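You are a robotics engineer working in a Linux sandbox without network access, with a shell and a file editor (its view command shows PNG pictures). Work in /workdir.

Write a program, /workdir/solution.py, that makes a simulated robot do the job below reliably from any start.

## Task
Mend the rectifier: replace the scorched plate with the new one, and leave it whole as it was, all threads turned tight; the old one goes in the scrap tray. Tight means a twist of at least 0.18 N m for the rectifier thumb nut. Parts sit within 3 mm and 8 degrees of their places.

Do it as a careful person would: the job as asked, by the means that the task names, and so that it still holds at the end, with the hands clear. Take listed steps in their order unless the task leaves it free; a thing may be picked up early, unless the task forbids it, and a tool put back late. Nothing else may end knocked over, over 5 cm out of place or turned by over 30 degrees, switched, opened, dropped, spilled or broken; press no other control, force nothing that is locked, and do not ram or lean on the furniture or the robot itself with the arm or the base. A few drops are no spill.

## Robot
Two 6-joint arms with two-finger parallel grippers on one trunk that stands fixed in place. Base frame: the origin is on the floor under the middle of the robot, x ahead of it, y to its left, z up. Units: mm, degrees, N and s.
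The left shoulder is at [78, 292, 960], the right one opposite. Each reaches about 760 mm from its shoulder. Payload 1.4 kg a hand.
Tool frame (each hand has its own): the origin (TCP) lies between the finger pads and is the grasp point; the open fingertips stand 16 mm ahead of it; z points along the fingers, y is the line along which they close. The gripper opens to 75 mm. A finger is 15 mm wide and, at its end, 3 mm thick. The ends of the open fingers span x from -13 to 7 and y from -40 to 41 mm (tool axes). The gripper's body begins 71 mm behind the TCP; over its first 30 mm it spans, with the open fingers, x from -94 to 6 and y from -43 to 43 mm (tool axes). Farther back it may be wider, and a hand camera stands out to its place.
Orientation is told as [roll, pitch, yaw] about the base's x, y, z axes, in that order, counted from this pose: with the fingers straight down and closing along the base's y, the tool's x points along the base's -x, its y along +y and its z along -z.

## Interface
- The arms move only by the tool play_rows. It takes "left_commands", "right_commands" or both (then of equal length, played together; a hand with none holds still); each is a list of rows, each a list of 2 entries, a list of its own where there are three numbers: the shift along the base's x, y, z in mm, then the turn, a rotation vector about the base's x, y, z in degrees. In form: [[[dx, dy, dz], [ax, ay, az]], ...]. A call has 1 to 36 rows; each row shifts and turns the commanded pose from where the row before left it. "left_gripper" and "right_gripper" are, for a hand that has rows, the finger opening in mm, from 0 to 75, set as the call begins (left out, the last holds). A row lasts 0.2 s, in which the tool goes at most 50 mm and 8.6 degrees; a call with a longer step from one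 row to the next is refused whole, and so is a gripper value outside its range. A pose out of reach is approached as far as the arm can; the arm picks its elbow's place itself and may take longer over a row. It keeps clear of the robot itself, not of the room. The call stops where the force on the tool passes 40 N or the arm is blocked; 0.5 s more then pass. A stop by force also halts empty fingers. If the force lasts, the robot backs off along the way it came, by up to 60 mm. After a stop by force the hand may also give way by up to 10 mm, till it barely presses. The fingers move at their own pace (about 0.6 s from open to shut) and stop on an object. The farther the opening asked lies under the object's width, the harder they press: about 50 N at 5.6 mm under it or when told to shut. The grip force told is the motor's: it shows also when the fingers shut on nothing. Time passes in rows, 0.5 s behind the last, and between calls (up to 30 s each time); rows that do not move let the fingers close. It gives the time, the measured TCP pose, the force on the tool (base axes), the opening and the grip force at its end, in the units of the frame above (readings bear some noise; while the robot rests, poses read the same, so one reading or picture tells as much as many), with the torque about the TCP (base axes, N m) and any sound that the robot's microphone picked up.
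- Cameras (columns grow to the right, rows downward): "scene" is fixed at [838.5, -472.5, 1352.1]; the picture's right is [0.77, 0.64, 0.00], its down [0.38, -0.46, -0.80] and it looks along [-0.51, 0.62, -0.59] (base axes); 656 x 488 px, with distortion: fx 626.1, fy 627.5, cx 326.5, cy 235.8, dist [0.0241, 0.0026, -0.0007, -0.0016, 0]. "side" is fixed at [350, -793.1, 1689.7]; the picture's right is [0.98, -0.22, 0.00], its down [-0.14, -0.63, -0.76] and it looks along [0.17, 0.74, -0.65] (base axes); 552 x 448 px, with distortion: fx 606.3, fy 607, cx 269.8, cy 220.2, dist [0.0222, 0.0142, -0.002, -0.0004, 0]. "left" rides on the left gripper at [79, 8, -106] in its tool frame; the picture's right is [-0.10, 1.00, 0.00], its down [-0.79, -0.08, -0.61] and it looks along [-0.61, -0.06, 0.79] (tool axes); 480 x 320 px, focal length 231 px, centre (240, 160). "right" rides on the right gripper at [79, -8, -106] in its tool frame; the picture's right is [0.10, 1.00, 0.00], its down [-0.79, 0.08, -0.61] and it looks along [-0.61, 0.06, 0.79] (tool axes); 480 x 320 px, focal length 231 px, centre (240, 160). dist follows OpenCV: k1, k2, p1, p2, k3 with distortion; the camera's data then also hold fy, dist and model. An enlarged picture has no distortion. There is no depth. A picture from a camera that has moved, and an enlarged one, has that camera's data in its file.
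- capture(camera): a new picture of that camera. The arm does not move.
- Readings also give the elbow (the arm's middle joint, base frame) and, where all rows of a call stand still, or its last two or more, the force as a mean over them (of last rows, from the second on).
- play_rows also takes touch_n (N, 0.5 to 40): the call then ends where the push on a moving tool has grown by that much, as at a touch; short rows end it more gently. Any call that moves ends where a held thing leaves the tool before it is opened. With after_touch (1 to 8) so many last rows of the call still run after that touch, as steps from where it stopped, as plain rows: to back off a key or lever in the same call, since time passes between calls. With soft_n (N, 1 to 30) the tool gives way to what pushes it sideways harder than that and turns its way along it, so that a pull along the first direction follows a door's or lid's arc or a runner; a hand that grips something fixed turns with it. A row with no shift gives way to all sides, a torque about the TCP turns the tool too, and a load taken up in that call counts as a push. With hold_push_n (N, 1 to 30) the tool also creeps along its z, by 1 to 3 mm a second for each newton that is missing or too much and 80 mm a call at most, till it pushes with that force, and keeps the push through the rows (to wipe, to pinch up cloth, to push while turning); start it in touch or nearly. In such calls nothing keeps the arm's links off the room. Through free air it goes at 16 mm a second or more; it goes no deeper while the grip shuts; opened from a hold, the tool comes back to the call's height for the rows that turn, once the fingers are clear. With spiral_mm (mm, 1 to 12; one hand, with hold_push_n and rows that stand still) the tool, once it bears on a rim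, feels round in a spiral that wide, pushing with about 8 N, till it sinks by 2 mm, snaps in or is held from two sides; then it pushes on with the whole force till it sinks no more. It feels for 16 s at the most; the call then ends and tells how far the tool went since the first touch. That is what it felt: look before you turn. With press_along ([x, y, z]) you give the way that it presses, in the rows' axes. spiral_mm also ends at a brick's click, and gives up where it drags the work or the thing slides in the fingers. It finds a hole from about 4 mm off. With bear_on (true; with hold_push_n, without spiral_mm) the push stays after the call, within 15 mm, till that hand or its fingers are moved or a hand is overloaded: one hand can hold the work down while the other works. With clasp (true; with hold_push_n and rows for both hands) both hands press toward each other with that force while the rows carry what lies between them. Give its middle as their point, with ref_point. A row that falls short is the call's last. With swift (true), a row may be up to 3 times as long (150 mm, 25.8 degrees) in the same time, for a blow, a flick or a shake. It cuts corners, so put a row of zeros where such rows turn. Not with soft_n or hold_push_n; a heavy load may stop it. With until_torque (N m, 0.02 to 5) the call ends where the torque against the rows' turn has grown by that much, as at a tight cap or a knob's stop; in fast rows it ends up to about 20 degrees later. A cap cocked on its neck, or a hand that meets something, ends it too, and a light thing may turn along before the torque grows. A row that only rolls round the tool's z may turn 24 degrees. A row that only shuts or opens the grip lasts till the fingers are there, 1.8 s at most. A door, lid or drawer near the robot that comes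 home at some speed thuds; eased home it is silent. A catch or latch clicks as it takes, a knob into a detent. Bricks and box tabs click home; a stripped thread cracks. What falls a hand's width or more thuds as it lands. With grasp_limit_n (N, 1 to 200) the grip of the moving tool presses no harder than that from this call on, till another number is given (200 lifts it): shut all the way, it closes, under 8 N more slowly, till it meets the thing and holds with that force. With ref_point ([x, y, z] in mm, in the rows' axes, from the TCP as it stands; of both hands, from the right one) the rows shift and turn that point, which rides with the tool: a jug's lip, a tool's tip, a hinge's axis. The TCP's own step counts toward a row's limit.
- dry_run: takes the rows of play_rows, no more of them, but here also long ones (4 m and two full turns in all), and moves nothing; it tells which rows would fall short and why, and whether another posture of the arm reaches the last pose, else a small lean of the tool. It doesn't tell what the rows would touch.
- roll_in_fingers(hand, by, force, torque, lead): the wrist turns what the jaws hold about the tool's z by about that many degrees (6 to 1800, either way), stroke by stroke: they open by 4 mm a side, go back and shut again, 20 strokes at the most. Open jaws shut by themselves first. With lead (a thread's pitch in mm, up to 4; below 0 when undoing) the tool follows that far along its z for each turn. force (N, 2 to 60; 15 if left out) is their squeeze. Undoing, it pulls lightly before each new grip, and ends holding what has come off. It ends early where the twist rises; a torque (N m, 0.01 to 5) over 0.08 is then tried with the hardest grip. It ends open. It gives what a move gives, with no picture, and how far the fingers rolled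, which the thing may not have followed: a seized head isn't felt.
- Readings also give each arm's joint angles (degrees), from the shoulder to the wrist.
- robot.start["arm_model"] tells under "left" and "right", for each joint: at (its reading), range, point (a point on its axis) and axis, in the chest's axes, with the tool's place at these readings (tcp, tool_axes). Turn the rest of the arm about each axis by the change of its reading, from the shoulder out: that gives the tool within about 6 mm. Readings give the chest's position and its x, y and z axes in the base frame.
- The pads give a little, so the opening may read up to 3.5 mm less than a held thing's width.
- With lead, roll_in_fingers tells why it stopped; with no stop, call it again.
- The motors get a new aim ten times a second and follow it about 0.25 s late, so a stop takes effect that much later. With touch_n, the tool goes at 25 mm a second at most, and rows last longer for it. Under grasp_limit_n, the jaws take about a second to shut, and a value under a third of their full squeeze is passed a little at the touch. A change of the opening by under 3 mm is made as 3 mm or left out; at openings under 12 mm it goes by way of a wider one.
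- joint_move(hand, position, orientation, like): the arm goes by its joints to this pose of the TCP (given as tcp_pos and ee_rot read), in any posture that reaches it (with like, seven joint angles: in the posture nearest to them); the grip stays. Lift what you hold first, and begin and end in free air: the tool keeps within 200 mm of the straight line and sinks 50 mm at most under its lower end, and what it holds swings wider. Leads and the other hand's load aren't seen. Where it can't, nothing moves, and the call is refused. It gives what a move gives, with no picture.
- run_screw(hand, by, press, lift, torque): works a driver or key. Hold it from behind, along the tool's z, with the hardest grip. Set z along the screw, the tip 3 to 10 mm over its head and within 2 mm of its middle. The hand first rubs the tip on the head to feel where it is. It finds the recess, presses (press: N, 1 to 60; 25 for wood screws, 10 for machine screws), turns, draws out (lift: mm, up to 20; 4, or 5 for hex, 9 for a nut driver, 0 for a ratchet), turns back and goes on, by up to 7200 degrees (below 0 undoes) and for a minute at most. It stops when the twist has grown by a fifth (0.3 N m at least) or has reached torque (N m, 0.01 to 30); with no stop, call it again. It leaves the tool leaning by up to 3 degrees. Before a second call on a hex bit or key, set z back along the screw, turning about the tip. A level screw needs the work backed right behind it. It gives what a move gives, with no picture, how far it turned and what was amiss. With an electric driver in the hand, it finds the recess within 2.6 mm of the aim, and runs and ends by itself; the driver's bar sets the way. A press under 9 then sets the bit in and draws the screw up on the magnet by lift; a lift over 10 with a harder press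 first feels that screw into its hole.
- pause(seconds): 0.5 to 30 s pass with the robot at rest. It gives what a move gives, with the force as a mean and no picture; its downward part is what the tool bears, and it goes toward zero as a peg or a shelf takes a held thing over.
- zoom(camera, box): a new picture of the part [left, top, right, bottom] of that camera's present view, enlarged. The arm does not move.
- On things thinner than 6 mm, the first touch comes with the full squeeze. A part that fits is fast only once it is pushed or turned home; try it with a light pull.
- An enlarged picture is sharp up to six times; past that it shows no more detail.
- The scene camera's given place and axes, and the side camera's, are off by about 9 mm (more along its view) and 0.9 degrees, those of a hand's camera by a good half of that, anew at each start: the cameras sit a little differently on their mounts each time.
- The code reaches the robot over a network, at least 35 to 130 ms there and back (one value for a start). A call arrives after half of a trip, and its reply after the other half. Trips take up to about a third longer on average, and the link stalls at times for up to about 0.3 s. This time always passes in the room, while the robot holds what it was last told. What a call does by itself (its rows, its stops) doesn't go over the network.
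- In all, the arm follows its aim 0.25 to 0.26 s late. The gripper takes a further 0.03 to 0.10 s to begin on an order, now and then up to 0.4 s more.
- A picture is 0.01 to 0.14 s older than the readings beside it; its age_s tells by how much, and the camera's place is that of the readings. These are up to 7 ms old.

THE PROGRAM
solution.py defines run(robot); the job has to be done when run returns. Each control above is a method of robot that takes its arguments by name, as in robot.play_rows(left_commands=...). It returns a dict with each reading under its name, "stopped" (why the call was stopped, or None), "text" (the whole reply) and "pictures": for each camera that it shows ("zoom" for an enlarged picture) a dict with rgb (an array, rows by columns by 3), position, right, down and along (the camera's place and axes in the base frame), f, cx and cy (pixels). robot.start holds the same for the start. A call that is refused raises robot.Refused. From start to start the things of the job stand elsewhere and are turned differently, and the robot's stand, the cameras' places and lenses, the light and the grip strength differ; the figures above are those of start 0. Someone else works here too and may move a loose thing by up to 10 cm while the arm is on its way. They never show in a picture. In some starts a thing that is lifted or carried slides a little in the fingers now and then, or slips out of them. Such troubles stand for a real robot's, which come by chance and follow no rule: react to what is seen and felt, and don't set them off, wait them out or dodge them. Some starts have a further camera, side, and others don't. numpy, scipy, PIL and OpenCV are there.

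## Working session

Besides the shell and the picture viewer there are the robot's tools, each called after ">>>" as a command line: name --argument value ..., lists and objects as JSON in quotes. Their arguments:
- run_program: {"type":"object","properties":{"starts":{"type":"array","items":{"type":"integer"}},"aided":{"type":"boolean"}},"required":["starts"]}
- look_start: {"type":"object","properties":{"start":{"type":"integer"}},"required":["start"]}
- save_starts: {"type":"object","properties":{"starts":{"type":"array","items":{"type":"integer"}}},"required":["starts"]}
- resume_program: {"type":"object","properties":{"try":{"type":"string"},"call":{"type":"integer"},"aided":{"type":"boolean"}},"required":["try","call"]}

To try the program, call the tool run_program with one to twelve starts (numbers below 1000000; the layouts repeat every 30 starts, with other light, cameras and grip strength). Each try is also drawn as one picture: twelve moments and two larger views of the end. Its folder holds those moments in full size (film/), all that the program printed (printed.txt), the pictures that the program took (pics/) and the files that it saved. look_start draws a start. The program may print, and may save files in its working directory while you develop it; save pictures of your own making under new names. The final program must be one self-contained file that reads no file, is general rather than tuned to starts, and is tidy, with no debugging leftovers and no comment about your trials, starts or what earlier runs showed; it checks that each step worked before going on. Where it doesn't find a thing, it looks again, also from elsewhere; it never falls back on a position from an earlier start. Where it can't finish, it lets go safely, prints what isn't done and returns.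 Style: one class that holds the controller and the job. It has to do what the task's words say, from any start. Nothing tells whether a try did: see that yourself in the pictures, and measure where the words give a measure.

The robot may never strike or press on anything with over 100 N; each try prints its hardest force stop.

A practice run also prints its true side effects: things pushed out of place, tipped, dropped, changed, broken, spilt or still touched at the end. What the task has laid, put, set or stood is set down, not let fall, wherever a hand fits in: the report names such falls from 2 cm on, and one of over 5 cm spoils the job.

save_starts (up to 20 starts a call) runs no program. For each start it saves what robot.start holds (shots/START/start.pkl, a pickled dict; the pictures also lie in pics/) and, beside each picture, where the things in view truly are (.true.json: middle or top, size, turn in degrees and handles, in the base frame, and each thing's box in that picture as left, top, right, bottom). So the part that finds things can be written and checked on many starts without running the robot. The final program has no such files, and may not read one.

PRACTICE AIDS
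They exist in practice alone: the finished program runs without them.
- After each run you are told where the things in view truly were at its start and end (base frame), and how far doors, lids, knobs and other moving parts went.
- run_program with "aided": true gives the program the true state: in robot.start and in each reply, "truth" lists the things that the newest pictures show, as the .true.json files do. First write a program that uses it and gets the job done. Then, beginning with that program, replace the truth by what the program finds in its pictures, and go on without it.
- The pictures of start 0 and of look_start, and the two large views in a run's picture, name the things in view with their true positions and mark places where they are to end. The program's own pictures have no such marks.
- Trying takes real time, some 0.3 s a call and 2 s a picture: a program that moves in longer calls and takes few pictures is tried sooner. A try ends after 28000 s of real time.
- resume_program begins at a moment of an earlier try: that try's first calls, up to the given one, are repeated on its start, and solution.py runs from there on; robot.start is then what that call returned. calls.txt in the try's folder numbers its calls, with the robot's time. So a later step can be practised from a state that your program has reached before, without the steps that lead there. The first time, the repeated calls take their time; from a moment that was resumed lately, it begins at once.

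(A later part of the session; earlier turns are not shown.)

>>> run_program --starts '[172,163,156,187,190,195,200,174,178,192,201,180]' --aided true

```text
start 172: the program ran to its end; ended at 1451 s after 602 calls; force stops 0; side effects: none; picture: runs/038_start172/film.png
truly, at the start (base frame, mm): black lug middle [538.0, 199.0, 776.0], turned -45.0 degrees; rectifier plate middle [548.0, 209.0, 784.0], turned -45.0 degrees; plate spacer middle [548.0, 209.0, 792.0], turned -45.0 degrees; rectifier plate middle [548.0, 209.0, 800.0], turned -45.0 degrees; plate spacer middle [548.0, 209.0, 808.0], turned -45.0 degrees; new plate middle [438.0, 311.0, 760.0], turned -45.0 degrees; plate spacer middle [548.0, 209.0, 824.0], turned -45.0 degrees; rectifier plate middle [548.0, 209.0, 832.0], turned -45.0 degrees; red lug middle [538.0, 199.0, 840.0], turned -45.0 degrees; stack insulator middle [548.0, 209.0, 848.0], turned -45.0 degrees; pressure ring middle [548.0, 209.0, 856.0], turned -45.0 degrees; rectifier thumb nut middle [548.0, 209.0, 867.0], turned -45.0 degrees; scorched plate middle [548.0, 209.0, 816.0], turned -45.0 degrees; scrap top [611.0, 76.0, 744.0], turned -70.0 degrees; plate rest middle [438.0, 311.0, 751.0], turned -45.0 degrees; vacuum tube middle [477.0, 456.0, 785.0], turned -45.0 degrees
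truly, at the end (base frame, mm): black lug middle [539.0, 205.0, 776.0], turned -51.0 degrees; rectifier plate middle [550.0, 213.0, 784.0], turned -51.0 degrees; plate spacer middle [550.0, 213.0, 792.0], turned -51.0 degrees; rectifier plate middle [550.0, 213.0, 800.0], turned -51.0 degrees; plate spacer middle [550.0, 213.0, 808.0], turned -51.0 degrees; new plate middle [550.0, 213.0, 816.0], turned -51.0 degrees; plate spacer middle [550.0, 213.0, 824.0], turned -44.0 degrees; rectifier plate middle [550.0, 213.0, 832.0], turned -51.0 degrees; red lug middle [539.0, 205.0, 840.0], turned -51.0 degrees; stack insulator middle [550.0, 213.0, 848.0], turned -50.0 degrees; pressure ring middle [550.0, 213.0, 856.0], turned -47.0 degrees; rectifier thumb nut middle [549.0, 213.0, 868.0], turned -167.0 degrees; scorched plate middle [610.0, 73.0, 748.0], turned -24.0 degrees; scrap top [611.0, 76.0, 744.0], turned -70.0 degrees; rectifier block middle [549.0, 213.0, 809.0], turned -51.0 degrees; vacuum tube middle [619.0, 315.0, 787.0], turned -45.0 degrees
"solution.py", line 1431, in g
    try: out=f(m,*a,**k)
             ~^^^^^^^^^^
  File "solution.py", line 1236, in unscrew
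    self.stroke(low, high, z, PRESS if k == 0 and z < self.nut.foot + 3 else 0)
    ~~~~~~~~~~~^^^^^^^^^^^^^^^^^^^^^^^^^^^^^^^^^^^^^^^^^^^^^^^^^^^^^^^^^^^^^^^^
  File "solution.py", line 1431, in g
    try: out=f(m,*a,**k)
             ~^^^^^^^^^^
  File "solution.py", line 1211, in stroke
    self.follow(frames, wait=3, left_gripper=self.nut.shut, swift=True, **options)
    ~~~~~~~~~~~^^^^^^^^^^^^^^^^^^^^^^^^^^^^^^^^^^^^^^^^^^^^^^^^^^^^^^^^^^^^^^^^^^^
  File "solution.py", line 585, in follow
    self.play(commands + [commands[-1], self.aim], **options)
    ~~~~~~~~~^^^^^^^^^^^^^^^^^^^^^^^^^^^^^^^^^^^^^^^^^^^^^^^^
  File "solution.py", line 1474, in play
    try: return _pl(m,cs,**k)
                ~~~^^^^^^^^^^
  File "solution.py", line 562, in play
    self.take(self.robot.play_rows(left_commands=rows[k:k + 36], **options))
              ~~~~~~~~~~~~~~~~~~~~^^^^^^^^^^^^^^^^^^^^^^^^^^^^^^^^^^^^^^^^^
  File "solution.py", line 1400, in call
    if s.clock>CAP: raise KeyError('cap')
                    ^^^^^^^^^^^^^^^^^^^^^
KeyError: 'cap'
 603 1451.1 END
====================================================================================================================================================================================================================================================================================================================================================================================================================================================================================================================================================================================================================================================================================================================================================================================================================================================================================================================================================================================================================================================================================================================================================================================================================================================================================================================================================

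start 163: the program ran to its end; ended at 928 s after 425 calls; force stops 0; side effects: none; picture: runs/038_start163/film.png
truly, at the start (base frame, mm): black lug middle [468.0, 199.0, 776.0], turned -45.0 degrees; rectifier plate middle [477.0, 209.0, 784.0], turned -45.0 degrees; rectifier plate middle [477.0, 209.0, 800.0], turned -45.0 degrees; new plate middle [368.0, 311.0, 760.0], turned -45.0 degrees; rectifier plate middle [477.0, 209.0, 832.0], turned -45.0 degrees; red lug middle [468.0, 199.0, 840.0], turned -45.0 degrees; stack insulator middle [477.0, 209.0, 848.0], turned -45.0 degrees; pressure ring middle [477.0, 209.0, 856.0], turned -45.0 degrees; rectifier thumb nut middle [477.0, 209.0, 867.0], turned -45.0 degrees; scorched plate middle [477.0, 209.0, 816.0], turned -45.0 degrees; scrap top [593.0, 79.0, 744.0], turned -31.0 degrees; vacuum tube middle [407.0, 456.0, 785.0], turned -45.0 degrees; vacuum tube middle [442.0, 421.0, 787.0], turned -45.0 degrees; plate rest middle [368.0, 311.0, 751.0], turned -45.0 degrees; vacuum tube middle [477.0, 385.0, 789.0], turned -45.0 degrees; vacuum tube middle [513.0, 350.0, 785.0], turned -45.0 degrees
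truly, at the end (base frame, mm): black lug middle [465.0, 202.0, 776.0], turned -50.0 degrees; rectifier plate middle [475.0, 210.0, 784.0], turned -50.0 degrees; rectifier plate middle [475.0, 210.0, 800.0], turned -50.0 degrees; new plate middle [475.0, 211.0, 816.0], turned -50.0 degrees; rectifier plate middle [475.0, 211.0, 832.0], turned -51.0 degrees; red lug middle [465.0, 202.0, 840.0], turned -50.0 degrees; stack insulator middle [475.0, 210.0, 848.0], turned -49.0 degrees; pressure ring middle [475.0, 210.0, 856.0], turned -47.0 degrees; rectifier thumb nut middle [475.0, 210.0, 867.0], turned -113.0 degrees; scorched plate middle [578.0, 81.0, 748.0], turned -23.0 degrees; scrap top [593.0, 79.0, 744.0], turned -31.0 degrees; plate rest middle [366.0, 311.0, 751.0], turned -45.0 degrees; rectifier block middle [475.0, 210.0, 809.0], turned -51.0 degrees; vacuum tube middle [477.0, 385.0, 789.0], turned -45.0 degrees; vacuum tube middle [513.0, 350.0, 785.0], turned -45.0 degrees; vacuum tube middle [442.0, 421.0, 787.0], turned -45.0 degrees
truly, parts that move: winder spindle turns from 0 (shut) to 360 (open) degrees: 0 at the start, 0 to 0 on the way, 0 at the end; counter reset key slides from 0 (shut) to 2 (open) mm: -0 at the start, -0 to -0 on the way, -0 at the end; winder crank turns from 0 (shut) to 360 (open) degrees: 0 at the start, 0 to 0 on the way, 0 at the end
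.7, 0.0] T 0.18
 412  901.9       twist 0.22 aim -21.3 is -19.6 tip S[ -2.    0.6 124.7]y-20 gap 24.9 F [-4.2, -1.3, 2.5] T 0.21
 413  903.5       twist 0.34 aim -27.3 is -25.2 tip S[ -2.2   0.9 124.8]y-25 gap 24.9 F [-3.6, -1.4, 2.8] T 0.33
 414  905.3       twist 0.32 aim -33.3 is -30.8 tip S[ -3.    1.6 124.8]y-31 gap 24.9 F [-1.2, -1.3, 3.3] T 0.31
 415  906.6     < tighten  -> False 
 416  910.2     tighten 120 52.3 -77.7 [..]
 419  915.0       twist 0.36 aim 90.7 is 92.9 tip S[ -1.3  -0.9 124.6]y93 gap 24.3 F [-0.1, -0.7, 3.8] T 0.36
 420  916.4     < tighten  -> True 
 421  917.3     < release 44 -> None tip S[ -1.2  -1.6 124.7]y93 gap 44.3 F [-1.0, 1.0, -0.3] T 0.01
 421  917.3   inspect 7.5
 423  922.7     stack [475.7 206.1 741.9] d [-0.6  1.6 -0.1] fix [ 0.2 -0.8 -0.2] yaw -44.4 (-1, 0, 1) q=0.89
 424  922.7     insp plate 40 -5.5 q=0.93
 424  922.7     insp plate 56 0.1 q=0.90
 424  922.7     insp new plate 72 0.1 q=0.89
 424  922.7     insp plate 88 -0.5 q=0.93
 424  922.7     insp red lug 96 1.9 q=0.88
 424  922.7   < inspect  -> view 
 424  922.7   < see_on_stud view thumb nut -> S[  0.    0.  120.2]y0 
 424  922.7 withdraw 
The rectifier is mended.
 425  928.1 END
=================================================================================================================================================================================================================================================================================================================================================================================================================================================================================================================================================================================================================================================================================================================================================================================================================================================================================================================================================================================================================================================================================================================================================================================================================================================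===================================================================================================

start 156: the program ran to its end; ended at 981 s after 452 calls; force stops 0; side effects: none; picture: runs/038_start156/film.png
truly, at the start (base frame, mm): black lug middle [503.0, 164.0, 776.0], turned -45.0 degrees; rectifier plate middle [513.0, 173.0, 784.0], turned -45.0 degrees; rectifier plate middle [513.0, 173.0, 800.0], turned -45.0 degrees; new plate middle [403.0, 276.0, 760.0], turned -45.0 degrees; rectifier plate middle [513.0, 173.0, 832.0], turned -45.0 degrees; red lug middle [503.0, 164.0, 840.0], turned -45.0 degrees; stack insulator middle [513.0, 173.0, 848.0], turned -45.0 degrees; pressure ring middle [513.0, 173.0, 856.0], turned -45.0 degrees; rectifier thumb nut middle [513.0, 173.0, 867.0], turned -45.0 degrees; scorched plate middle [513.0, 173.0, 816.0], turned -45.0 degrees; scrap top [649.0, 86.0, 744.0], turned -22.0 degrees; plate rest middle [403.0, 276.0, 751.0], turned -45.0 degrees; vacuum tube middle [442.0, 421.0, 785.0], turned -45.0 degrees; vacuum tube middle [477.0, 386.0, 787.0], turned -45.0 degrees; vacuum tube middle [513.0, 350.0, 789.0], turned -45.0 degrees; vacuum tube middle [548.0, 315.0, 785.0], turned -45.0 degrees
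truly, at the end (base frame, mm): black lug middle [503.0, 164.0, 776.0], turned -46.0 degrees; rectifier plate middle [513.0, 173.0, 784.0], turned -46.0 degrees; rectifier plate middle [513.0, 173.0, 800.0], turned -46.0 degrees; new plate middle [512.0, 173.0, 816.0], turned -46.0 degrees; rectifier plate middle [512.0, 174.0, 832.0], turned -47.0 degrees; red lug middle [502.0, 164.0, 840.0], turned -47.0 degrees; stack insulator middle [512.0, 174.0, 848.0], turned -55.0 degrees; pressure ring middle [512.0, 174.0, 856.0], turned -39.0 degrees; rectifier thumb nut middle [513.0, 173.0, 867.0], turned -101.0 degrees; scorched plate middle [633.0, 78.0, 748.0], turned -4.0 degrees; scrap top [649.0, 86.0, 744.0], turned -22.0 degrees; plate rest middle [401.0, 276.0, 751.0], turned -45.0 degrees; rectifier block middle [513.0, 173.0, 809.0], turned -46.0 degrees; vacuum tube middle [513.0, 350.0, 789.0], turned -45.0 degrees; vacuum tube middle [548.0, 315.0, 785.0], turned -45.0 degrees; vacuum tube middle [477.0, 386.0, 787.0], turned -45.0 degrees
truly, parts that move: winder spindle turns from 0 (shut) to 360 (open) degrees: 0 at the start, 0 to 0 on the way, 0 at the end; counter reset key slides from 0 (shut) to 2 (open) mm: -0 at the start, -0 to -0 on the way, -0 at the end
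0 F [-0.9, -0.2, 4.0] T 0.2
 440  956.5       twist 0.23 aim -36.0 is -33.6 tip S[ -2.6   2.3 122.7]y-34 gap 24.0 F [-0.9, -0.4, 3.4] T 0.23
 441  957.9     < tighten  -> False 
 442  961.5     tighten 120 49.3 -80.7 [..]
 444  964.8       twist 0.20 aim 88.0 is 89.7 tip S[  0.3  -2.  124.2]y90 gap 24.4 F [-0.8, 0.0, 2.6] T 0.2
 445  966.4       twist 0.33 aim 82.0 is 84.3 tip S[ -0.1  -1.9 124.1]y84 gap 24.4 F [0.2, -0.7, 5.2] T 0.33
 446  968.0       twist 0.40 aim 76.0 is 78.6 tip S[ -0.7  -2.6 124.1]y79 gap 24.0 F [-1.2, -0.5, 4.4] T 0.4
 447  969.4     < tighten  -> True 
 448  970.5     < release 44 -> None tip S[ -0.6  -2.6 124.3]y79 gap 44.0 F [0.6, -0.4, 0.5] T -0.01
 448  970.5   inspect 7.5
 450  975.3     stack [513.1 173.5 743. ] d [-0.  1.  0.] fix [ 0.  -0.5 -0.1] yaw -44.8 (-1, 0, 1) q=0.92
 451  975.3     insp plate 40 -0.9 q=0.76
 451  975.3     insp plate 56 0.0 q=0.88
 451  975.3     insp new plate 72 0.1 q=0.86
 451  975.3     insp plate 88 -0.7 q=0.92
 451  975.3     insp red lug 96 0.3 q=0.88
 451  975.3   < inspect  -> view 
 451  975.3   < see_on_stud view thumb nut -> S[  0.    0.  120.3]y-0 
 451  975.3 withdraw 
The rectifier is mended.
 452  981.0 END
=================================================================================================================================================================================================================================================================================================================================================================================================================================================================================================================================================================================================================================================================================================================================================================================================================================================================================================================================================================================================================================================================================================================================================================================================================================================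===================================================================================================

start 187: the program ran to its end; ended at 974 s after 451 calls; force stops 0; side effects: none; picture: runs/038_start187/film.png
truly, at the start (base frame, mm): black lug middle [503.0, 164.0, 776.0], turned -45.0 degrees; rectifier plate middle [513.0, 173.0, 784.0], turned -45.0 degrees; plate spacer middle [513.0, 173.0, 792.0], turned -45.0 degrees; rectifier plate middle [513.0, 173.0, 800.0], turned -45.0 degrees; plate spacer middle [513.0, 173.0, 808.0], turned -45.0 degrees; new plate middle [403.0, 276.0, 760.0], turned -45.0 degrees; plate spacer middle [513.0, 173.0, 824.0], turned -45.0 degrees; rectifier plate middle [513.0, 173.0, 832.0], turned -45.0 degrees; red lug middle [503.0, 164.0, 840.0], turned -45.0 degrees; stack insulator middle [513.0, 173.0, 848.0], turned -45.0 degrees; pressure ring middle [513.0, 173.0, 856.0], turned -45.0 degrees; rectifier thumb nut middle [513.0, 173.0, 867.0], turned -45.0 degrees; scorched plate middle [513.0, 173.0, 816.0], turned -45.0 degrees; scrap top [632.0, 92.0, 744.0], turned -32.0 degrees; plate rest middle [403.0, 276.0, 751.0], turned -45.0 degrees; vacuum tube middle [477.0, 386.0, 787.0], turned -45.0 degrees
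truly, at the end (base frame, mm): black lug middle [503.0, 164.0, 776.0], turned -46.0 degrees; rectifier plate middle [513.0, 174.0, 784.0], turned -46.0 degrees; rectifier plate middle [513.0, 174.0, 800.0], turned -46.0 degrees; new plate middle [513.0, 173.0, 816.0], turned -46.0 degrees; rectifier plate middle [513.0, 173.0, 832.0], turned -46.0 degrees; red lug middle [503.0, 164.0, 840.0], turned -46.0 degrees; stack insulator middle [513.0, 173.0, 848.0], turned -44.0 degrees; pressure ring middle [513.0, 174.0, 856.0], turned -39.0 degrees; rectifier thumb nut middle [513.0, 173.0, 867.0], turned -107.0 degrees; scorched plate middle [617.0, 90.0, 748.0], turned -12.0 degrees; scrap top [632.0, 92.0, 744.0], turned -32.0 degrees; plate rest middle [402.0, 276.0, 751.0], turned -45.0 degrees; rectifier block middle [513.0, 173.0, 809.0], turned -46.0 degrees; vacuum tube middle [513.0, 350.0, 789.0], turned -45.0 degrees; vacuum tube middle [548.0, 315.0, 785.0], turned -45.0 degrees; vacuum tube middle [477.0, 386.0, 787.0], turned -45.0 degrees
truly, parts that move: winder spindle turns from 0 (shut) to 360 (open) degrees: 0 at the start, 0 to 0 on the way, 0 at the end; counter reset key slides from 0 (shut) to 2 (open) mm: -0 at the start, -0 to -0 on the way, -0 at the end
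[-2.3, -0.5, 4.0] T 0.21
 439  951.7     < tighten  -> False 
 440  955.3     tighten 120.3 48.8 -81.2 [..]
 442  957.9       twist 0.28 aim 86.8 is 88.5 tip S[  0.   -1.7 125.2]y88 gap 24.2 F [-0.5, -1.0, 4.7] T 0.28
 443  959.5       twist 0.29 aim 80.8 is 82.8 tip S[  0.   -2.  125.2]y83 gap 24.2 F [0.7, -1.0, 5.3] T 0.29
 444  961.2       twist 0.37 aim 74.8 is 77.0 tip S[ -0.5  -1.3 125.2]y77 gap 24.2 F [0.0, 0.8, 4.1] T 0.37
 445  962.8       twist 0.42 aim 68.8 is 71.6 tip S[ -0.5  -1.8 125. ]y72 gap 24.2 F [0.0, -0.1, 4.7] T 0.42
 446  964.2     < tighten  -> True 
 447  965.2     < release 44 -> None tip S[ -2.7  -2.7 125.5]y72 gap 44.2 F [-1.0, 1.2, -0.8] T 0.01
 447  965.2   inspect 7.5
 449  969.8     stack [512.8 169.5 740.6] d [-0.2  0.6  0. ] fix [ 0.2 -0.4  0.1] yaw -44.0 (-1, 0, 1) q=0.92
 450  969.8     insp plate 40 1.2 q=0.13
 450  969.8     insp plate 56 -0.3 q=0.87
 450  969.8     insp new plate 72 -0.2 q=0.86
 450  969.8     insp plate 88 -0.8 q=0.90
 450  969.8     insp red lug 96 1.2 q=0.87
 450  969.8   < inspect  -> view 
 450  969.8   < see_on_stud view thumb nut -> S[  0.    0.  120.6]y-0 
 450  969.8 withdraw 
The rectifier is mended.
 451  974.5 END
=================================================================================================================================================================================================================================================================================================================================================================================================================================================================================================================================================================================================================================================================================================================================================================================================================================================================================================================================================================================================================================================================================================================================================================================================================================================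===================================================================================================

start 190: the program ran to its end; ended at 1069 s after 501 calls; force stops 0; side effects: none; picture: runs/038_start190/film.png
truly, at the start (base frame, mm): black lug middle [468.0, 58.0, 776.0], turned -45.0 degrees; rectifier plate middle [477.0, 67.0, 784.0], turned -45.0 degrees; rectifier plate middle [477.0, 67.0, 800.0], turned -45.0 degrees; new plate middle [368.0, 170.0, 760.0], turned -45.0 degrees; rectifier plate middle [477.0, 67.0, 832.0], turned -45.0 degrees; red lug middle [468.0, 58.0, 840.0], turned -45.0 degrees; stack insulator middle [477.0, 67.0, 848.0], turned -45.0 degrees; pressure ring middle [477.0, 67.0, 856.0], turned -45.0 degrees; rectifier thumb nut middle [477.0, 67.0, 867.0], turned -45.0 degrees; scorched plate middle [477.0, 67.0, 816.0], turned -45.0 degrees; scrap top [578.0, -48.0, 744.0], turned -8.0 degrees; vacuum tube middle [407.0, 315.0, 785.0], turned -45.0 degrees; vacuum tube middle [442.0, 279.0, 787.0], turned -45.0 degrees; vacuum tube middle [477.0, 244.0, 789.0], turned -45.0 degrees; plate rest middle [368.0, 170.0, 751.0], turned -45.0 degrees; vacuum tube middle [513.0, 209.0, 785.0], turned -45.0 degrees
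truly, at the end (base frame, mm): black lug middle [467.0, 58.0, 776.0], turned -45.0 degrees; rectifier plate middle [477.0, 67.0, 784.0], turned -45.0 degrees; rectifier plate middle [477.0, 67.0, 800.0], turned -45.0 degrees; new plate middle [477.0, 67.0, 816.0], turned -45.0 degrees; rectifier plate middle [477.0, 67.0, 832.0], turned -46.0 degrees; red lug middle [467.0, 58.0, 840.0], turned -47.0 degrees; stack insulator middle [477.0, 68.0, 848.0], turned -46.0 degrees; pressure ring middle [477.0, 68.0, 856.0], turned -40.0 degrees; rectifier thumb nut middle [477.0, 67.0, 867.0], turned -96.0 degrees; scorched plate middle [570.0, -54.0, 748.0], turned -25.0 degrees; scrap top [578.0, -48.0, 744.0], turned -8.0 degrees; plate rest middle [366.0, 169.0, 751.0], turned -45.0 degrees; vacuum tube middle [477.0, 244.0, 789.0], turned -45.0 degrees; vacuum tube middle [442.0, 279.0, 787.0], turned -45.0 degrees; rectifier block middle [477.0, 67.0, 809.0], turned -45.0 degrees; vacuum tube middle [513.0, 209.0, 785.0], turned -45.0 degrees
truly, parts that move: winder spindle turns from 0 (shut) to 360 (open) degrees: 0 at the start, 0 to 0 on the way, 0 at the end; counter reset key slides from 0 (shut) to 2 (open) mm: -0 at the start, -0 to -0 on the way, -0 at the end
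91 1050.4       twist 0.13 aim 73.7 is 75.1 tip S[ -0.3  -3.4 123.8]y75 gap 24.5 F [-1.9, 0.5, 2.6] T 0.14
 492 1052.3       twist 0.22 aim 67.7 is 69.4 tip S[ -1.   -2.5 123.6]y69 gap 24.4 F [-1.1, -0.3, 1.5] T 0.22
 493 1053.9       twist 0.28 aim 61.7 is 63.6 tip S[ -1.7  -2.2 123.8]y64 gap 24.2 F [-1.3, 0.2, 4.1] T 0.28
 494 1055.8       twist 0.34 aim 55.7 is 57.9 tip S[ -2.1  -1.9 123.6]y58 gap 24.2 F [-1.6, -0.3, 4.6] T 0.34
 495 1057.4       twist 0.41 aim 49.7 is 52.5 tip S[ -2.5  -2.3 123.5]y52 gap 24.2 F [-2.1, -0.5, 4.1] T 0.41
 496 1058.8     < tighten  -> True 
 497 1059.9     < release 44 -> None tip S[ -3.8  -3.8 124.4]y53 gap 44.2 F [0.9, -1.3, 0.3] T 0.0
 497 1059.9   inspect 7.5
 499 1063.9     stack [475.9  63.9 740.4] d [-0.1  0.6  0.1] fix [ 0.1 -0.4 -0.3] yaw -44.2 (-1, 0, 1) q=0.91
 500 1063.9     insp plate 40 -0.6 q=0.87
 500 1063.9     insp plate 56 0.1 q=0.87
 500 1063.9     insp new plate 72 -0.0 q=0.85
 500 1063.9     insp plate 88 -1.0 q=0.91
 500 1063.9     insp red lug 96 0.8 q=0.88
 500 1063.9   < inspect  -> view 
 500 1063.9   < see_on_stud view thumb nut -> S[  0.    0.  121.8]y-0 
 500 1063.9 withdraw 
The rectifier is mended.
 501 1069.1 END
=================================================================================================================================================================================================================================================================================================================================================================================================================================================================================================================================================================================================================================================================================================================================================================================================================================================================================================================================================================================================================================================================================================================================================================================================================================================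===================================================================================================

start 195: the program ran to its end; ended at 914 s after 417 calls; force stops 0; side effects: none; picture: runs/038_start195/film.png
truly, at the start (base frame, mm): black lug middle [538.0, 199.0, 776.0], turned -45.0 degrees; rectifier plate middle [548.0, 209.0, 784.0], turned -45.0 degrees; plate spacer middle [548.0, 209.0, 792.0], turned -45.0 degrees; rectifier plate middle [548.0, 209.0, 800.0], turned -45.0 degrees; plate spacer middle [548.0, 209.0, 808.0], turned -45.0 degrees; new plate middle [438.0, 311.0, 760.0], turned -45.0 degrees; plate spacer middle [548.0, 209.0, 824.0], turned -45.0 degrees; rectifier plate middle [548.0, 209.0, 832.0], turned -45.0 degrees; red lug middle [538.0, 199.0, 840.0], turned -45.0 degrees; stack insulator middle [548.0, 209.0, 848.0], turned -45.0 degrees; pressure ring middle [548.0, 209.0, 856.0], turned -45.0 degrees; rectifier thumb nut middle [548.0, 209.0, 867.0], turned -45.0 degrees; scorched plate middle [548.0, 209.0, 816.0], turned -45.0 degrees; scrap top [688.0, 120.0, 744.0], turned -34.0 degrees; plate rest middle [438.0, 311.0, 751.0], turned -45.0 degrees; vacuum tube middle [512.0, 421.0, 787.0], turned -45.0 degrees
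truly, at the end (base frame, mm): black lug middle [538.0, 199.0, 776.0], turned -45.0 degrees; rectifier plate middle [548.0, 209.0, 784.0], turned -45.0 degrees; plate spacer middle [548.0, 209.0, 792.0], turned -45.0 degrees; rectifier plate middle [548.0, 209.0, 800.0], turned -45.0 degrees; plate spacer middle [548.0, 209.0, 808.0], turned -45.0 degrees; new plate middle [548.0, 208.0, 816.0], turned -45.0 degrees; plate spacer middle [548.0, 209.0, 824.0], turned -38.0 degrees; rectifier plate middle [548.0, 208.0, 832.0], turned -46.0 degrees; red lug middle [538.0, 199.0, 840.0], turned -46.0 degrees; stack insulator middle [548.0, 209.0, 848.0], turned -38.0 degrees; pressure ring middle [548.0, 209.0, 856.0], turned -38.0 degrees; rectifier thumb nut middle [548.0, 209.0, 867.0], turned -112.0 degrees; scorched plate middle [676.0, 118.0, 748.0], turned -7.0 degrees; scrap top [688.0, 120.0, 744.0], turned -34.0 degrees; plate rest middle [436.0, 311.0, 751.0], turned -45.0 degrees; rectifier block middle [548.0, 209.0, 809.0], turned -45.0 degrees
19
 407  895.0       twist 0.28 aim 87.3 is 89.4 tip S[ -1.1  -1.2 123.4]y89 gap 24.8 F [1.2, -0.6, 4.7] T 0.28
 408  896.5       twist 0.32 aim 81.3 is 83.5 tip S[ -1.4  -1.6 123.3]y83 gap 24.8 F [-1.0, 0.3, 4.0] T 0.32
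 409  898.3       twist 0.10 aim 75.3 is 76.3 tip S[ -1.5  -2.8 123.1]y76 gap 24.5 F [-0.3, 0.1, 6.0] T 0.1
 410  900.1       twist 0.26 aim 69.3 is 71.4 tip S[ -1.5  -2.4 123.1]y71 gap 24.3 F [0.0, -0.6, 6.6] T 0.26
 411  902.0       twist 0.40 aim 63.3 is 66.1 tip S[ -1.8  -1.6 122.9]y66 gap 24.5 F [-0.5, -0.9, 4.8] T 0.4
 412  903.5     < tighten  -> True 
 413  904.4     < release 44 -> None tip S[ -1.9  -2.1 123.5]y66 gap 44.4 F [-0.4, 0.3, 0.0] T 0.05
 413  904.4   inspect 7.5
 415  908.8     stack [549.5 207.3 741.9] d [-0.1  0.9  0.1] fix [ 0.1 -0.5 -0.5] yaw -45.2 (-1, 0, 1) q=0.90
 416  908.8     insp plate 40 -0.1 q=0.88
 416  908.8     insp plate 56 0.1 q=0.88
 416  908.8     insp new plate 72 0.0 q=0.87
 416  908.8     insp plate 88 -0.6 q=0.90
 416  908.8     insp red lug 96 1.6 q=0.88
 416  908.8   < inspect  -> view 
 416  908.8   < see_on_stud view thumb nut -> S[  0.    0.  120.4]y0 
 416  908.8 withdraw 
The rectifier is mended.
 417  913.9 END
====================================================================================================================================================================================================================================================================================================================================================================================================================================================================================================================================================================================================================================================================================================================================================================================================================================================================================================================================================================================================================================================================================================================================================================================================================================================================================================================================================

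start 200: the program ran to its end; ended at 975 s after 447 calls; force stops 0; side effects: none; picture: runs/038_start200/film.png
truly, at the start (base frame, mm): black lug middle [468.0, 199.0, 776.0], turned -45.0 degrees; rectifier plate middle [477.0, 209.0, 784.0], turned -45.0 degrees; plate spacer middle [477.0, 209.0, 792.0], turned -45.0 degrees; rectifier plate middle [477.0, 209.0, 800.0], turned -45.0 degrees; plate spacer middle [477.0, 209.0, 808.0], turned -45.0 degrees; new plate middle [368.0, 311.0, 760.0], turned -45.0 degrees; plate spacer middle [477.0, 209.0, 824.0], turned -45.0 degrees; rectifier plate middle [477.0, 209.0, 832.0], turned -45.0 degrees; red lug middle [468.0, 199.0, 840.0], turned -45.0 degrees; stack insulator middle [477.0, 209.0, 848.0], turned -45.0 degrees; pressure ring middle [477.0, 209.0, 856.0], turned -45.0 degrees; rectifier thumb nut middle [477.0, 209.0, 867.0], turned -45.0 degrees; scorched plate middle [477.0, 209.0, 816.0], turned -45.0 degrees; scrap top [589.0, 76.0, 744.0], turned -47.0 degrees; plate rest middle [368.0, 311.0, 751.0], turned -45.0 degrees; vacuum tube middle [442.0, 421.0, 787.0], turned -45.0 degrees
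truly, at the end (base frame, mm): black lug middle [466.0, 200.0, 776.0], turned -47.0 degrees; rectifier plate middle [476.0, 209.0, 784.0], turned -47.0 degrees; plate spacer middle [476.0, 209.0, 792.0], turned -47.0 degrees; rectifier plate middle [476.0, 209.0, 800.0], turned -47.0 degrees; plate spacer middle [476.0, 209.0, 808.0], turned -47.0 degrees; new plate middle [476.0, 209.0, 816.0], turned -47.0 degrees; plate spacer middle [476.0, 209.0, 824.0], turned -41.0 degrees; rectifier plate middle [476.0, 209.0, 832.0], turned -47.0 degrees; red lug middle [466.0, 200.0, 840.0], turned -47.0 degrees; stack insulator middle [476.0, 209.0, 848.0], turned -49.0 degrees; pressure ring middle [476.0, 209.0, 856.0], turned -41.0 degrees; rectifier thumb nut middle [475.0, 209.0, 867.0], turned -114.0 degrees; scorched plate middle [587.0, 75.0, 748.0], turned -23.0 degrees; scrap top [589.0, 76.0, 744.0], turned -47.0 degrees; plate rest middle [366.0, 310.0, 751.0], turned -45.0 degrees; rectifier block middle [475.0, 209.0, 809.0], turned -47.0 degrees
.8 F [-1.6, 0.0, 4.4] T 0.2
 435  950.2       twist 0.23 aim -31.5 is -29.2 tip S[ -3.1   1.5 124.1]y-29 gap 24.6 F [-1.7, -0.4, 4.0] T 0.22
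 436  951.6     < tighten  -> False 
 437  955.2     tighten 120 52.8 -77.2 [..]
 439  957.9       twist 0.36 aim 92.5 is 94.7 tip S[ -0.8  -1.7 124.4]y95 gap 24.8 F [-0.3, 0.1, 5.6] T 0.36
 440  959.9       twist 0.32 aim 86.5 is 88.7 tip S[ -0.8  -2.1 124.3]y89 gap 24.8 F [-1.0, -0.8, 4.1] T 0.32
 441  961.8       twist 0.42 aim 80.5 is 83.3 tip S[ -1.2  -1.6 124.1]y83 gap 24.8 F [-1.2, 0.4, 4.5] T 0.42
 442  963.2     < tighten  -> True 
 443  964.2     < release 44 -> None tip S[ -0.7  -2.  124.8]y83 gap 43.8 F [0.5, -0.2, 0.0] T 0.04
 443  964.2   inspect 7.5
 445  969.2     stack [476.7 209.1 742.8] d [0.1 0.9 0. ] fix [-0.1 -0.4 -0. ] yaw -45.7 (-1, 0, 1) q=0.89
 446  969.2     insp plate 40 -2.0 q=0.65
 446  969.2     insp plate 56 -0.0 q=0.87
 446  969.2     insp new plate 72 0.0 q=0.86
 446  969.2     insp plate 88 0.1 q=0.89
 446  969.2     insp red lug 96 1.3 q=0.94
 446  969.2   < inspect  -> view 
 446  969.2   < see_on_stud view thumb nut -> S[  0.    0.  121.1]y0 
 446  969.2 withdraw 
The rectifier is mended.
 447  974.9 END
====================================================================================================================================================================================================================================================================================================================================================================================================================================================================================================================================================================================================================================================================================================================================================================================================================================================================================================================================================================================================================================================================================================================================================================================================================================================================================================================================================

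start 174: the program ran to its end; ended at 983 s after 460 calls; force stops 0; side effects: none; picture: runs/038_start174/film.png
truly, at the start (base frame, mm): black lug middle [432.0, 93.0, 776.0], turned -45.0 degrees; rectifier plate middle [442.0, 103.0, 784.0], turned -45.0 degrees; rectifier plate middle [442.0, 103.0, 800.0], turned -45.0 degrees; new plate middle [332.0, 205.0, 760.0], turned -45.0 degrees; rectifier plate middle [442.0, 103.0, 832.0], turned -45.0 degrees; red lug middle [432.0, 93.0, 840.0], turned -45.0 degrees; stack insulator middle [442.0, 103.0, 848.0], turned -45.0 degrees; pressure ring middle [442.0, 103.0, 856.0], turned -45.0 degrees; rectifier thumb nut middle [442.0, 103.0, 867.0], turned -45.0 degrees; scorched plate middle [442.0, 103.0, 816.0], turned -45.0 degrees; scrap top [526.0, -47.0, 744.0], turned -44.0 degrees; vacuum tube middle [407.0, 315.0, 787.0], turned -45.0 degrees; vacuum tube middle [442.0, 279.0, 789.0], turned -45.0 degrees; vacuum tube middle [371.0, 350.0, 785.0], turned -45.0 degrees; plate rest middle [332.0, 205.0, 751.0], turned -45.0 degrees; vacuum tube middle [477.0, 244.0, 785.0], turned -45.0 degrees
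truly, at the end (base frame, mm): black lug middle [433.0, 94.0, 776.0], turned -44.0 degrees; rectifier plate middle [442.0, 104.0, 784.0], turned -44.0 degrees; rectifier plate middle [442.0, 104.0, 800.0], turned -44.0 degrees; new plate middle [442.0, 103.0, 816.0], turned -45.0 degrees; rectifier plate middle [442.0, 103.0, 832.0], turned -45.0 degrees; red lug middle [433.0, 94.0, 840.0], turned -46.0 degrees; stack insulator middle [442.0, 104.0, 848.0], turned -41.0 degrees; pressure ring middle [442.0, 104.0, 856.0], turned -40.0 degrees; rectifier thumb nut middle [442.0, 103.0, 867.0], turned -99.0 degrees; scorched plate middle [514.0, -42.0, 748.0], turned -37.0 degrees; scrap top [527.0, -46.0, 744.0], turned -44.0 degrees; plate rest middle [329.0, 204.0, 751.0], turned -45.0 degrees; vacuum tube middle [442.0, 279.0, 789.0], turned -45.0 degrees; rectifier block middle [442.0, 103.0, 809.0], turned -44.0 degrees; vacuum tube middle [477.0, 244.0, 785.0], turned -45.0 degrees; vacuum tube middle [407.0, 315.0, 787.0], turned -45.0 degrees
truly, parts that move: winder spindle turns from 0 (shut) to 360 (open) degrees: 0 at the start, 0 to 0 on the way, 0 at the end; counter reset key slides from 0 (shut) to 2 (open) mm: -0 at the start, -0 to -0 on the way, -0 at the end; winder crank turns from 0 (shut) to 360 (open) degrees: 0 at the start, 0 to 0 on the way, 0 at the end
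50  963.9       twist 0.31 aim 69.9 is 71.8 tip S[ -1.5  -2.9 123.6]y72 gap 24.8 F [-1.6, 0.4, 3.9] T 0.31
 451  965.7       twist 0.18 aim 63.9 is 65.3 tip S[ -1.6  -2.8 123.5]y65 gap 24.5 F [-1.9, 0.5, 3.9] T 0.18
 452  967.5       twist 0.24 aim 57.9 is 59.6 tip S[ -1.6  -2.5 123.3]y60 gap 24.1 F [-1.3, -0.4, 4.1] T 0.24
 453  969.3       twist 0.36 aim 51.9 is 54.2 tip S[ -1.6  -2.1 123.2]y54 gap 24.1 F [-1.4, -0.2, 5.4] T 0.36
 454  971.1       twist 0.46 aim 45.9 is 48.6 tip S[ -1.8  -1.6 123.1]y49 gap 24.1 F [-0.1, -1.1, 5.2] T 0.46
 455  972.5     < tighten  -> True 
 456  973.5     < release 44 -> None tip S[ -1.7  -2.  123.9]y49 gap 44.2 F [-0.9, 0.5, -0.5] T -0.01
 456  973.5   inspect 7.5
 458  977.3     stack [443.2 101.3 742. ] d [0.1 0.5 0. ] fix [-0.  -0.2 -0.3] yaw -44.3 (-1, 0, 1) q=0.91
 459  977.3     insp plate 40 -0.3 q=0.26
 459  977.3     insp plate 56 0.0 q=0.87
 459  977.3     insp new plate 72 -0.5 q=0.85
 459  977.3     insp plate 88 -1.0 q=0.90
 459  977.3     insp red lug 96 -0.4 q=0.84
 459  977.3   < inspect  -> view 
 459  977.3   < see_on_stud view thumb nut -> S[  0.    0.  120.2]y0 
 459  977.3 withdraw 
The rectifier is mended.
 460  983.0 END
=================================================================================================================================================================================================================================================================================================================================================================================================================================================================================================================================================================================================================================================================================================================================================================================================================================================================================================================================================================================================================================================================================================================================================================================================================================================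===================================================================================================

start 178: the program ran to its end; ended at 952 s after 419 calls; force stops 0; side effects: none; picture: runs/038_start178/film.png
truly, at the start (base frame, mm): black lug middle [468.0, 129.0, 776.0], turned -45.0 degrees; rectifier plate middle [477.0, 138.0, 784.0], turned -45.0 degrees; rectifier plate middle [477.0, 138.0, 800.0], turned -45.0 degrees; new plate middle [368.0, 241.0, 760.0], turned -45.0 degrees; rectifier plate middle [477.0, 138.0, 832.0], turned -45.0 degrees; red lug middle [468.0, 129.0, 840.0], turned -45.0 degrees; stack insulator middle [477.0, 138.0, 848.0], turned -45.0 degrees; pressure ring middle [477.0, 138.0, 856.0], turned -45.0 degrees; rectifier thumb nut middle [477.0, 138.0, 867.0], turned -45.0 degrees; scorched plate middle [477.0, 138.0, 816.0], turned -45.0 degrees; scrap top [572.0, -4.0, 744.0], turned -67.0 degrees; plate rest middle [368.0, 241.0, 751.0], turned -45.0 degrees; vacuum tube middle [442.0, 350.0, 787.0], turned -45.0 degrees; vacuum tube middle [406.0, 386.0, 785.0], turned -45.0 degrees; vacuum tube middle [477.0, 315.0, 789.0], turned -45.0 degrees; vacuum tube middle [513.0, 280.0, 785.0], turned -45.0 degrees
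truly, at the end (base frame, mm): black lug middle [468.0, 131.0, 776.0], turned -47.0 degrees; rectifier plate middle [478.0, 140.0, 784.0], turned -48.0 degrees; rectifier plate middle [478.0, 140.0, 800.0], turned -48.0 degrees; new plate middle [477.0, 139.0, 816.0], turned -48.0 degrees; rectifier plate middle [477.0, 140.0, 832.0], turned -48.0 degrees; red lug middle [467.0, 131.0, 840.0], turned -47.0 degrees; stack insulator middle [477.0, 140.0, 848.0], turned -44.0 degrees; pressure ring middle [477.0, 140.0, 856.0], turned -50.0 degrees; rectifier thumb nut middle [478.0, 139.0, 867.0], turned -108.0 degrees; scorched plate middle [574.0, -6.0, 748.0], turned -32.0 degrees; scrap top [572.0, -4.0, 744.0], turned -67.0 degrees; plate rest middle [367.0, 241.0, 751.0], turned -45.0 degrees; rectifier block middle [478.0, 139.0, 809.0], turned -47.0 degrees; vacuum tube middle [477.0, 315.0, 789.0], turned -45.0 degrees; vacuum tube middle [513.0, 280.0, 785.0], turned -45.0 degrees; vacuum tube middle [442.0, 350.0, 787.0], turned -45.0 degrees
truly, parts that move: winder spindle turns from 0 (shut) to 360 (open) degrees: 0 at the start, 0 to 0 on the way, 0 at the end; counter reset key slides from 0 (shut) to 2 (open) mm: -0 at the start, -0 to -0 on the way, -0 at the end; winder crank turns from 0 (shut) to 360 (open) degrees: 0 at the start, 0 to 0 on the way, 0 at the end
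wist 0.18 aim -12.8 is -11.0 tip S[ -2.6   1.7 124.4]y-11 gap 24.9 F [-3.1, 0.3, 4.2] T 0.17
 410  935.1       twist 0.25 aim -18.8 is -16.7 tip S[ -2.7   2.1 124.5]y-17 gap 24.9 F [-1.7, -0.5, 5.4] T 0.24
 411  936.8       twist 0.33 aim -24.8 is -22.1 tip S[ -2.8   2.2 124.4]y-22 gap 24.9 F [-2.2, 0.1, 5.1] T 0.32
 412  938.6       twist 0.37 aim -30.8 is -27.6 tip S[ -3.    2.9 124.2]y-28 gap 24.9 F [-1.3, 0.6, 4.1] T 0.36
 413  940.3       twist 0.38 aim -36.8 is -33.7 tip S[ -3.    3.5 124.2]y-34 gap 24.9 F [-3.3, -0.3, 2.8] T 0.37
 414  941.7     < tighten  -> True 
 415  942.8     < release 44 -> None tip S[ -3.3   3.6 125.1]y-34 gap 43.9 F [-0.6, -0.6, -0.5] T 0.0
 415  942.8   inspect 7.5
 417  945.9     stack [478.5 136.1 743. ] d [-0.2  1.   0.1] fix [ 0.1 -0.5 -0.6] yaw -45.5 (-1, 0, 1) q=0.93
 418  945.9     insp plate 40 -2.1 q=0.90
 418  945.9     insp plate 56 -0.1 q=0.89
 418  945.9     insp new plate 72 -0.2 q=0.88
 418  945.9     insp plate 88 -1.0 q=0.93
 418  945.9     insp red lug 96 2.5 q=0.79
 418  945.9   < inspect  -> view 
 418  945.9   < see_on_stud view thumb nut -> S[  0.    0.  121.5]y0 
 418  945.9 withdraw 
The rectifier is mended.
 419  951.7 END
=================================================================================================================================================================================================================================================================================================================================================================================================================================================================================================================================================================================================================================================================================================================================================================================================================================================================================================================================================================================================================================================================================================================================================================================================================================================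===================================================================================================

start 192: the program ran to its end; ended at 1206 s after 568 calls; force stops 0; side effects: none; picture: runs/038_start192/film.png
truly, at the start (base frame, mm): black lug middle [503.0, 22.0, 776.0], turned -45.0 degrees; rectifier plate middle [513.0, 32.0, 784.0], turned -45.0 degrees; rectifier plate middle [513.0, 32.0, 800.0], turned -45.0 degrees; new plate middle [403.0, 135.0, 760.0], turned -45.0 degrees; rectifier plate middle [513.0, 32.0, 832.0], turned -45.0 degrees; red lug middle [503.0, 22.0, 840.0], turned -45.0 degrees; stack insulator middle [513.0, 32.0, 848.0], turned -45.0 degrees; pressure ring middle [513.0, 32.0, 856.0], turned -45.0 degrees; rectifier thumb nut middle [513.0, 32.0, 867.0], turned -45.0 degrees; scorched plate middle [513.0, 32.0, 816.0], turned -45.0 degrees; scrap top [569.0, -115.0, 744.0], turned -11.0 degrees; plate rest middle [403.0, 135.0, 751.0], turned -45.0 degrees; vacuum tube middle [442.0, 279.0, 785.0], turned -45.0 degrees; vacuum tube middle [477.0, 244.0, 787.0], turned -45.0 degrees; vacuum tube middle [513.0, 209.0, 789.0], turned -45.0 degrees; vacuum tube middle [548.0, 173.0, 785.0], turned -45.0 degrees
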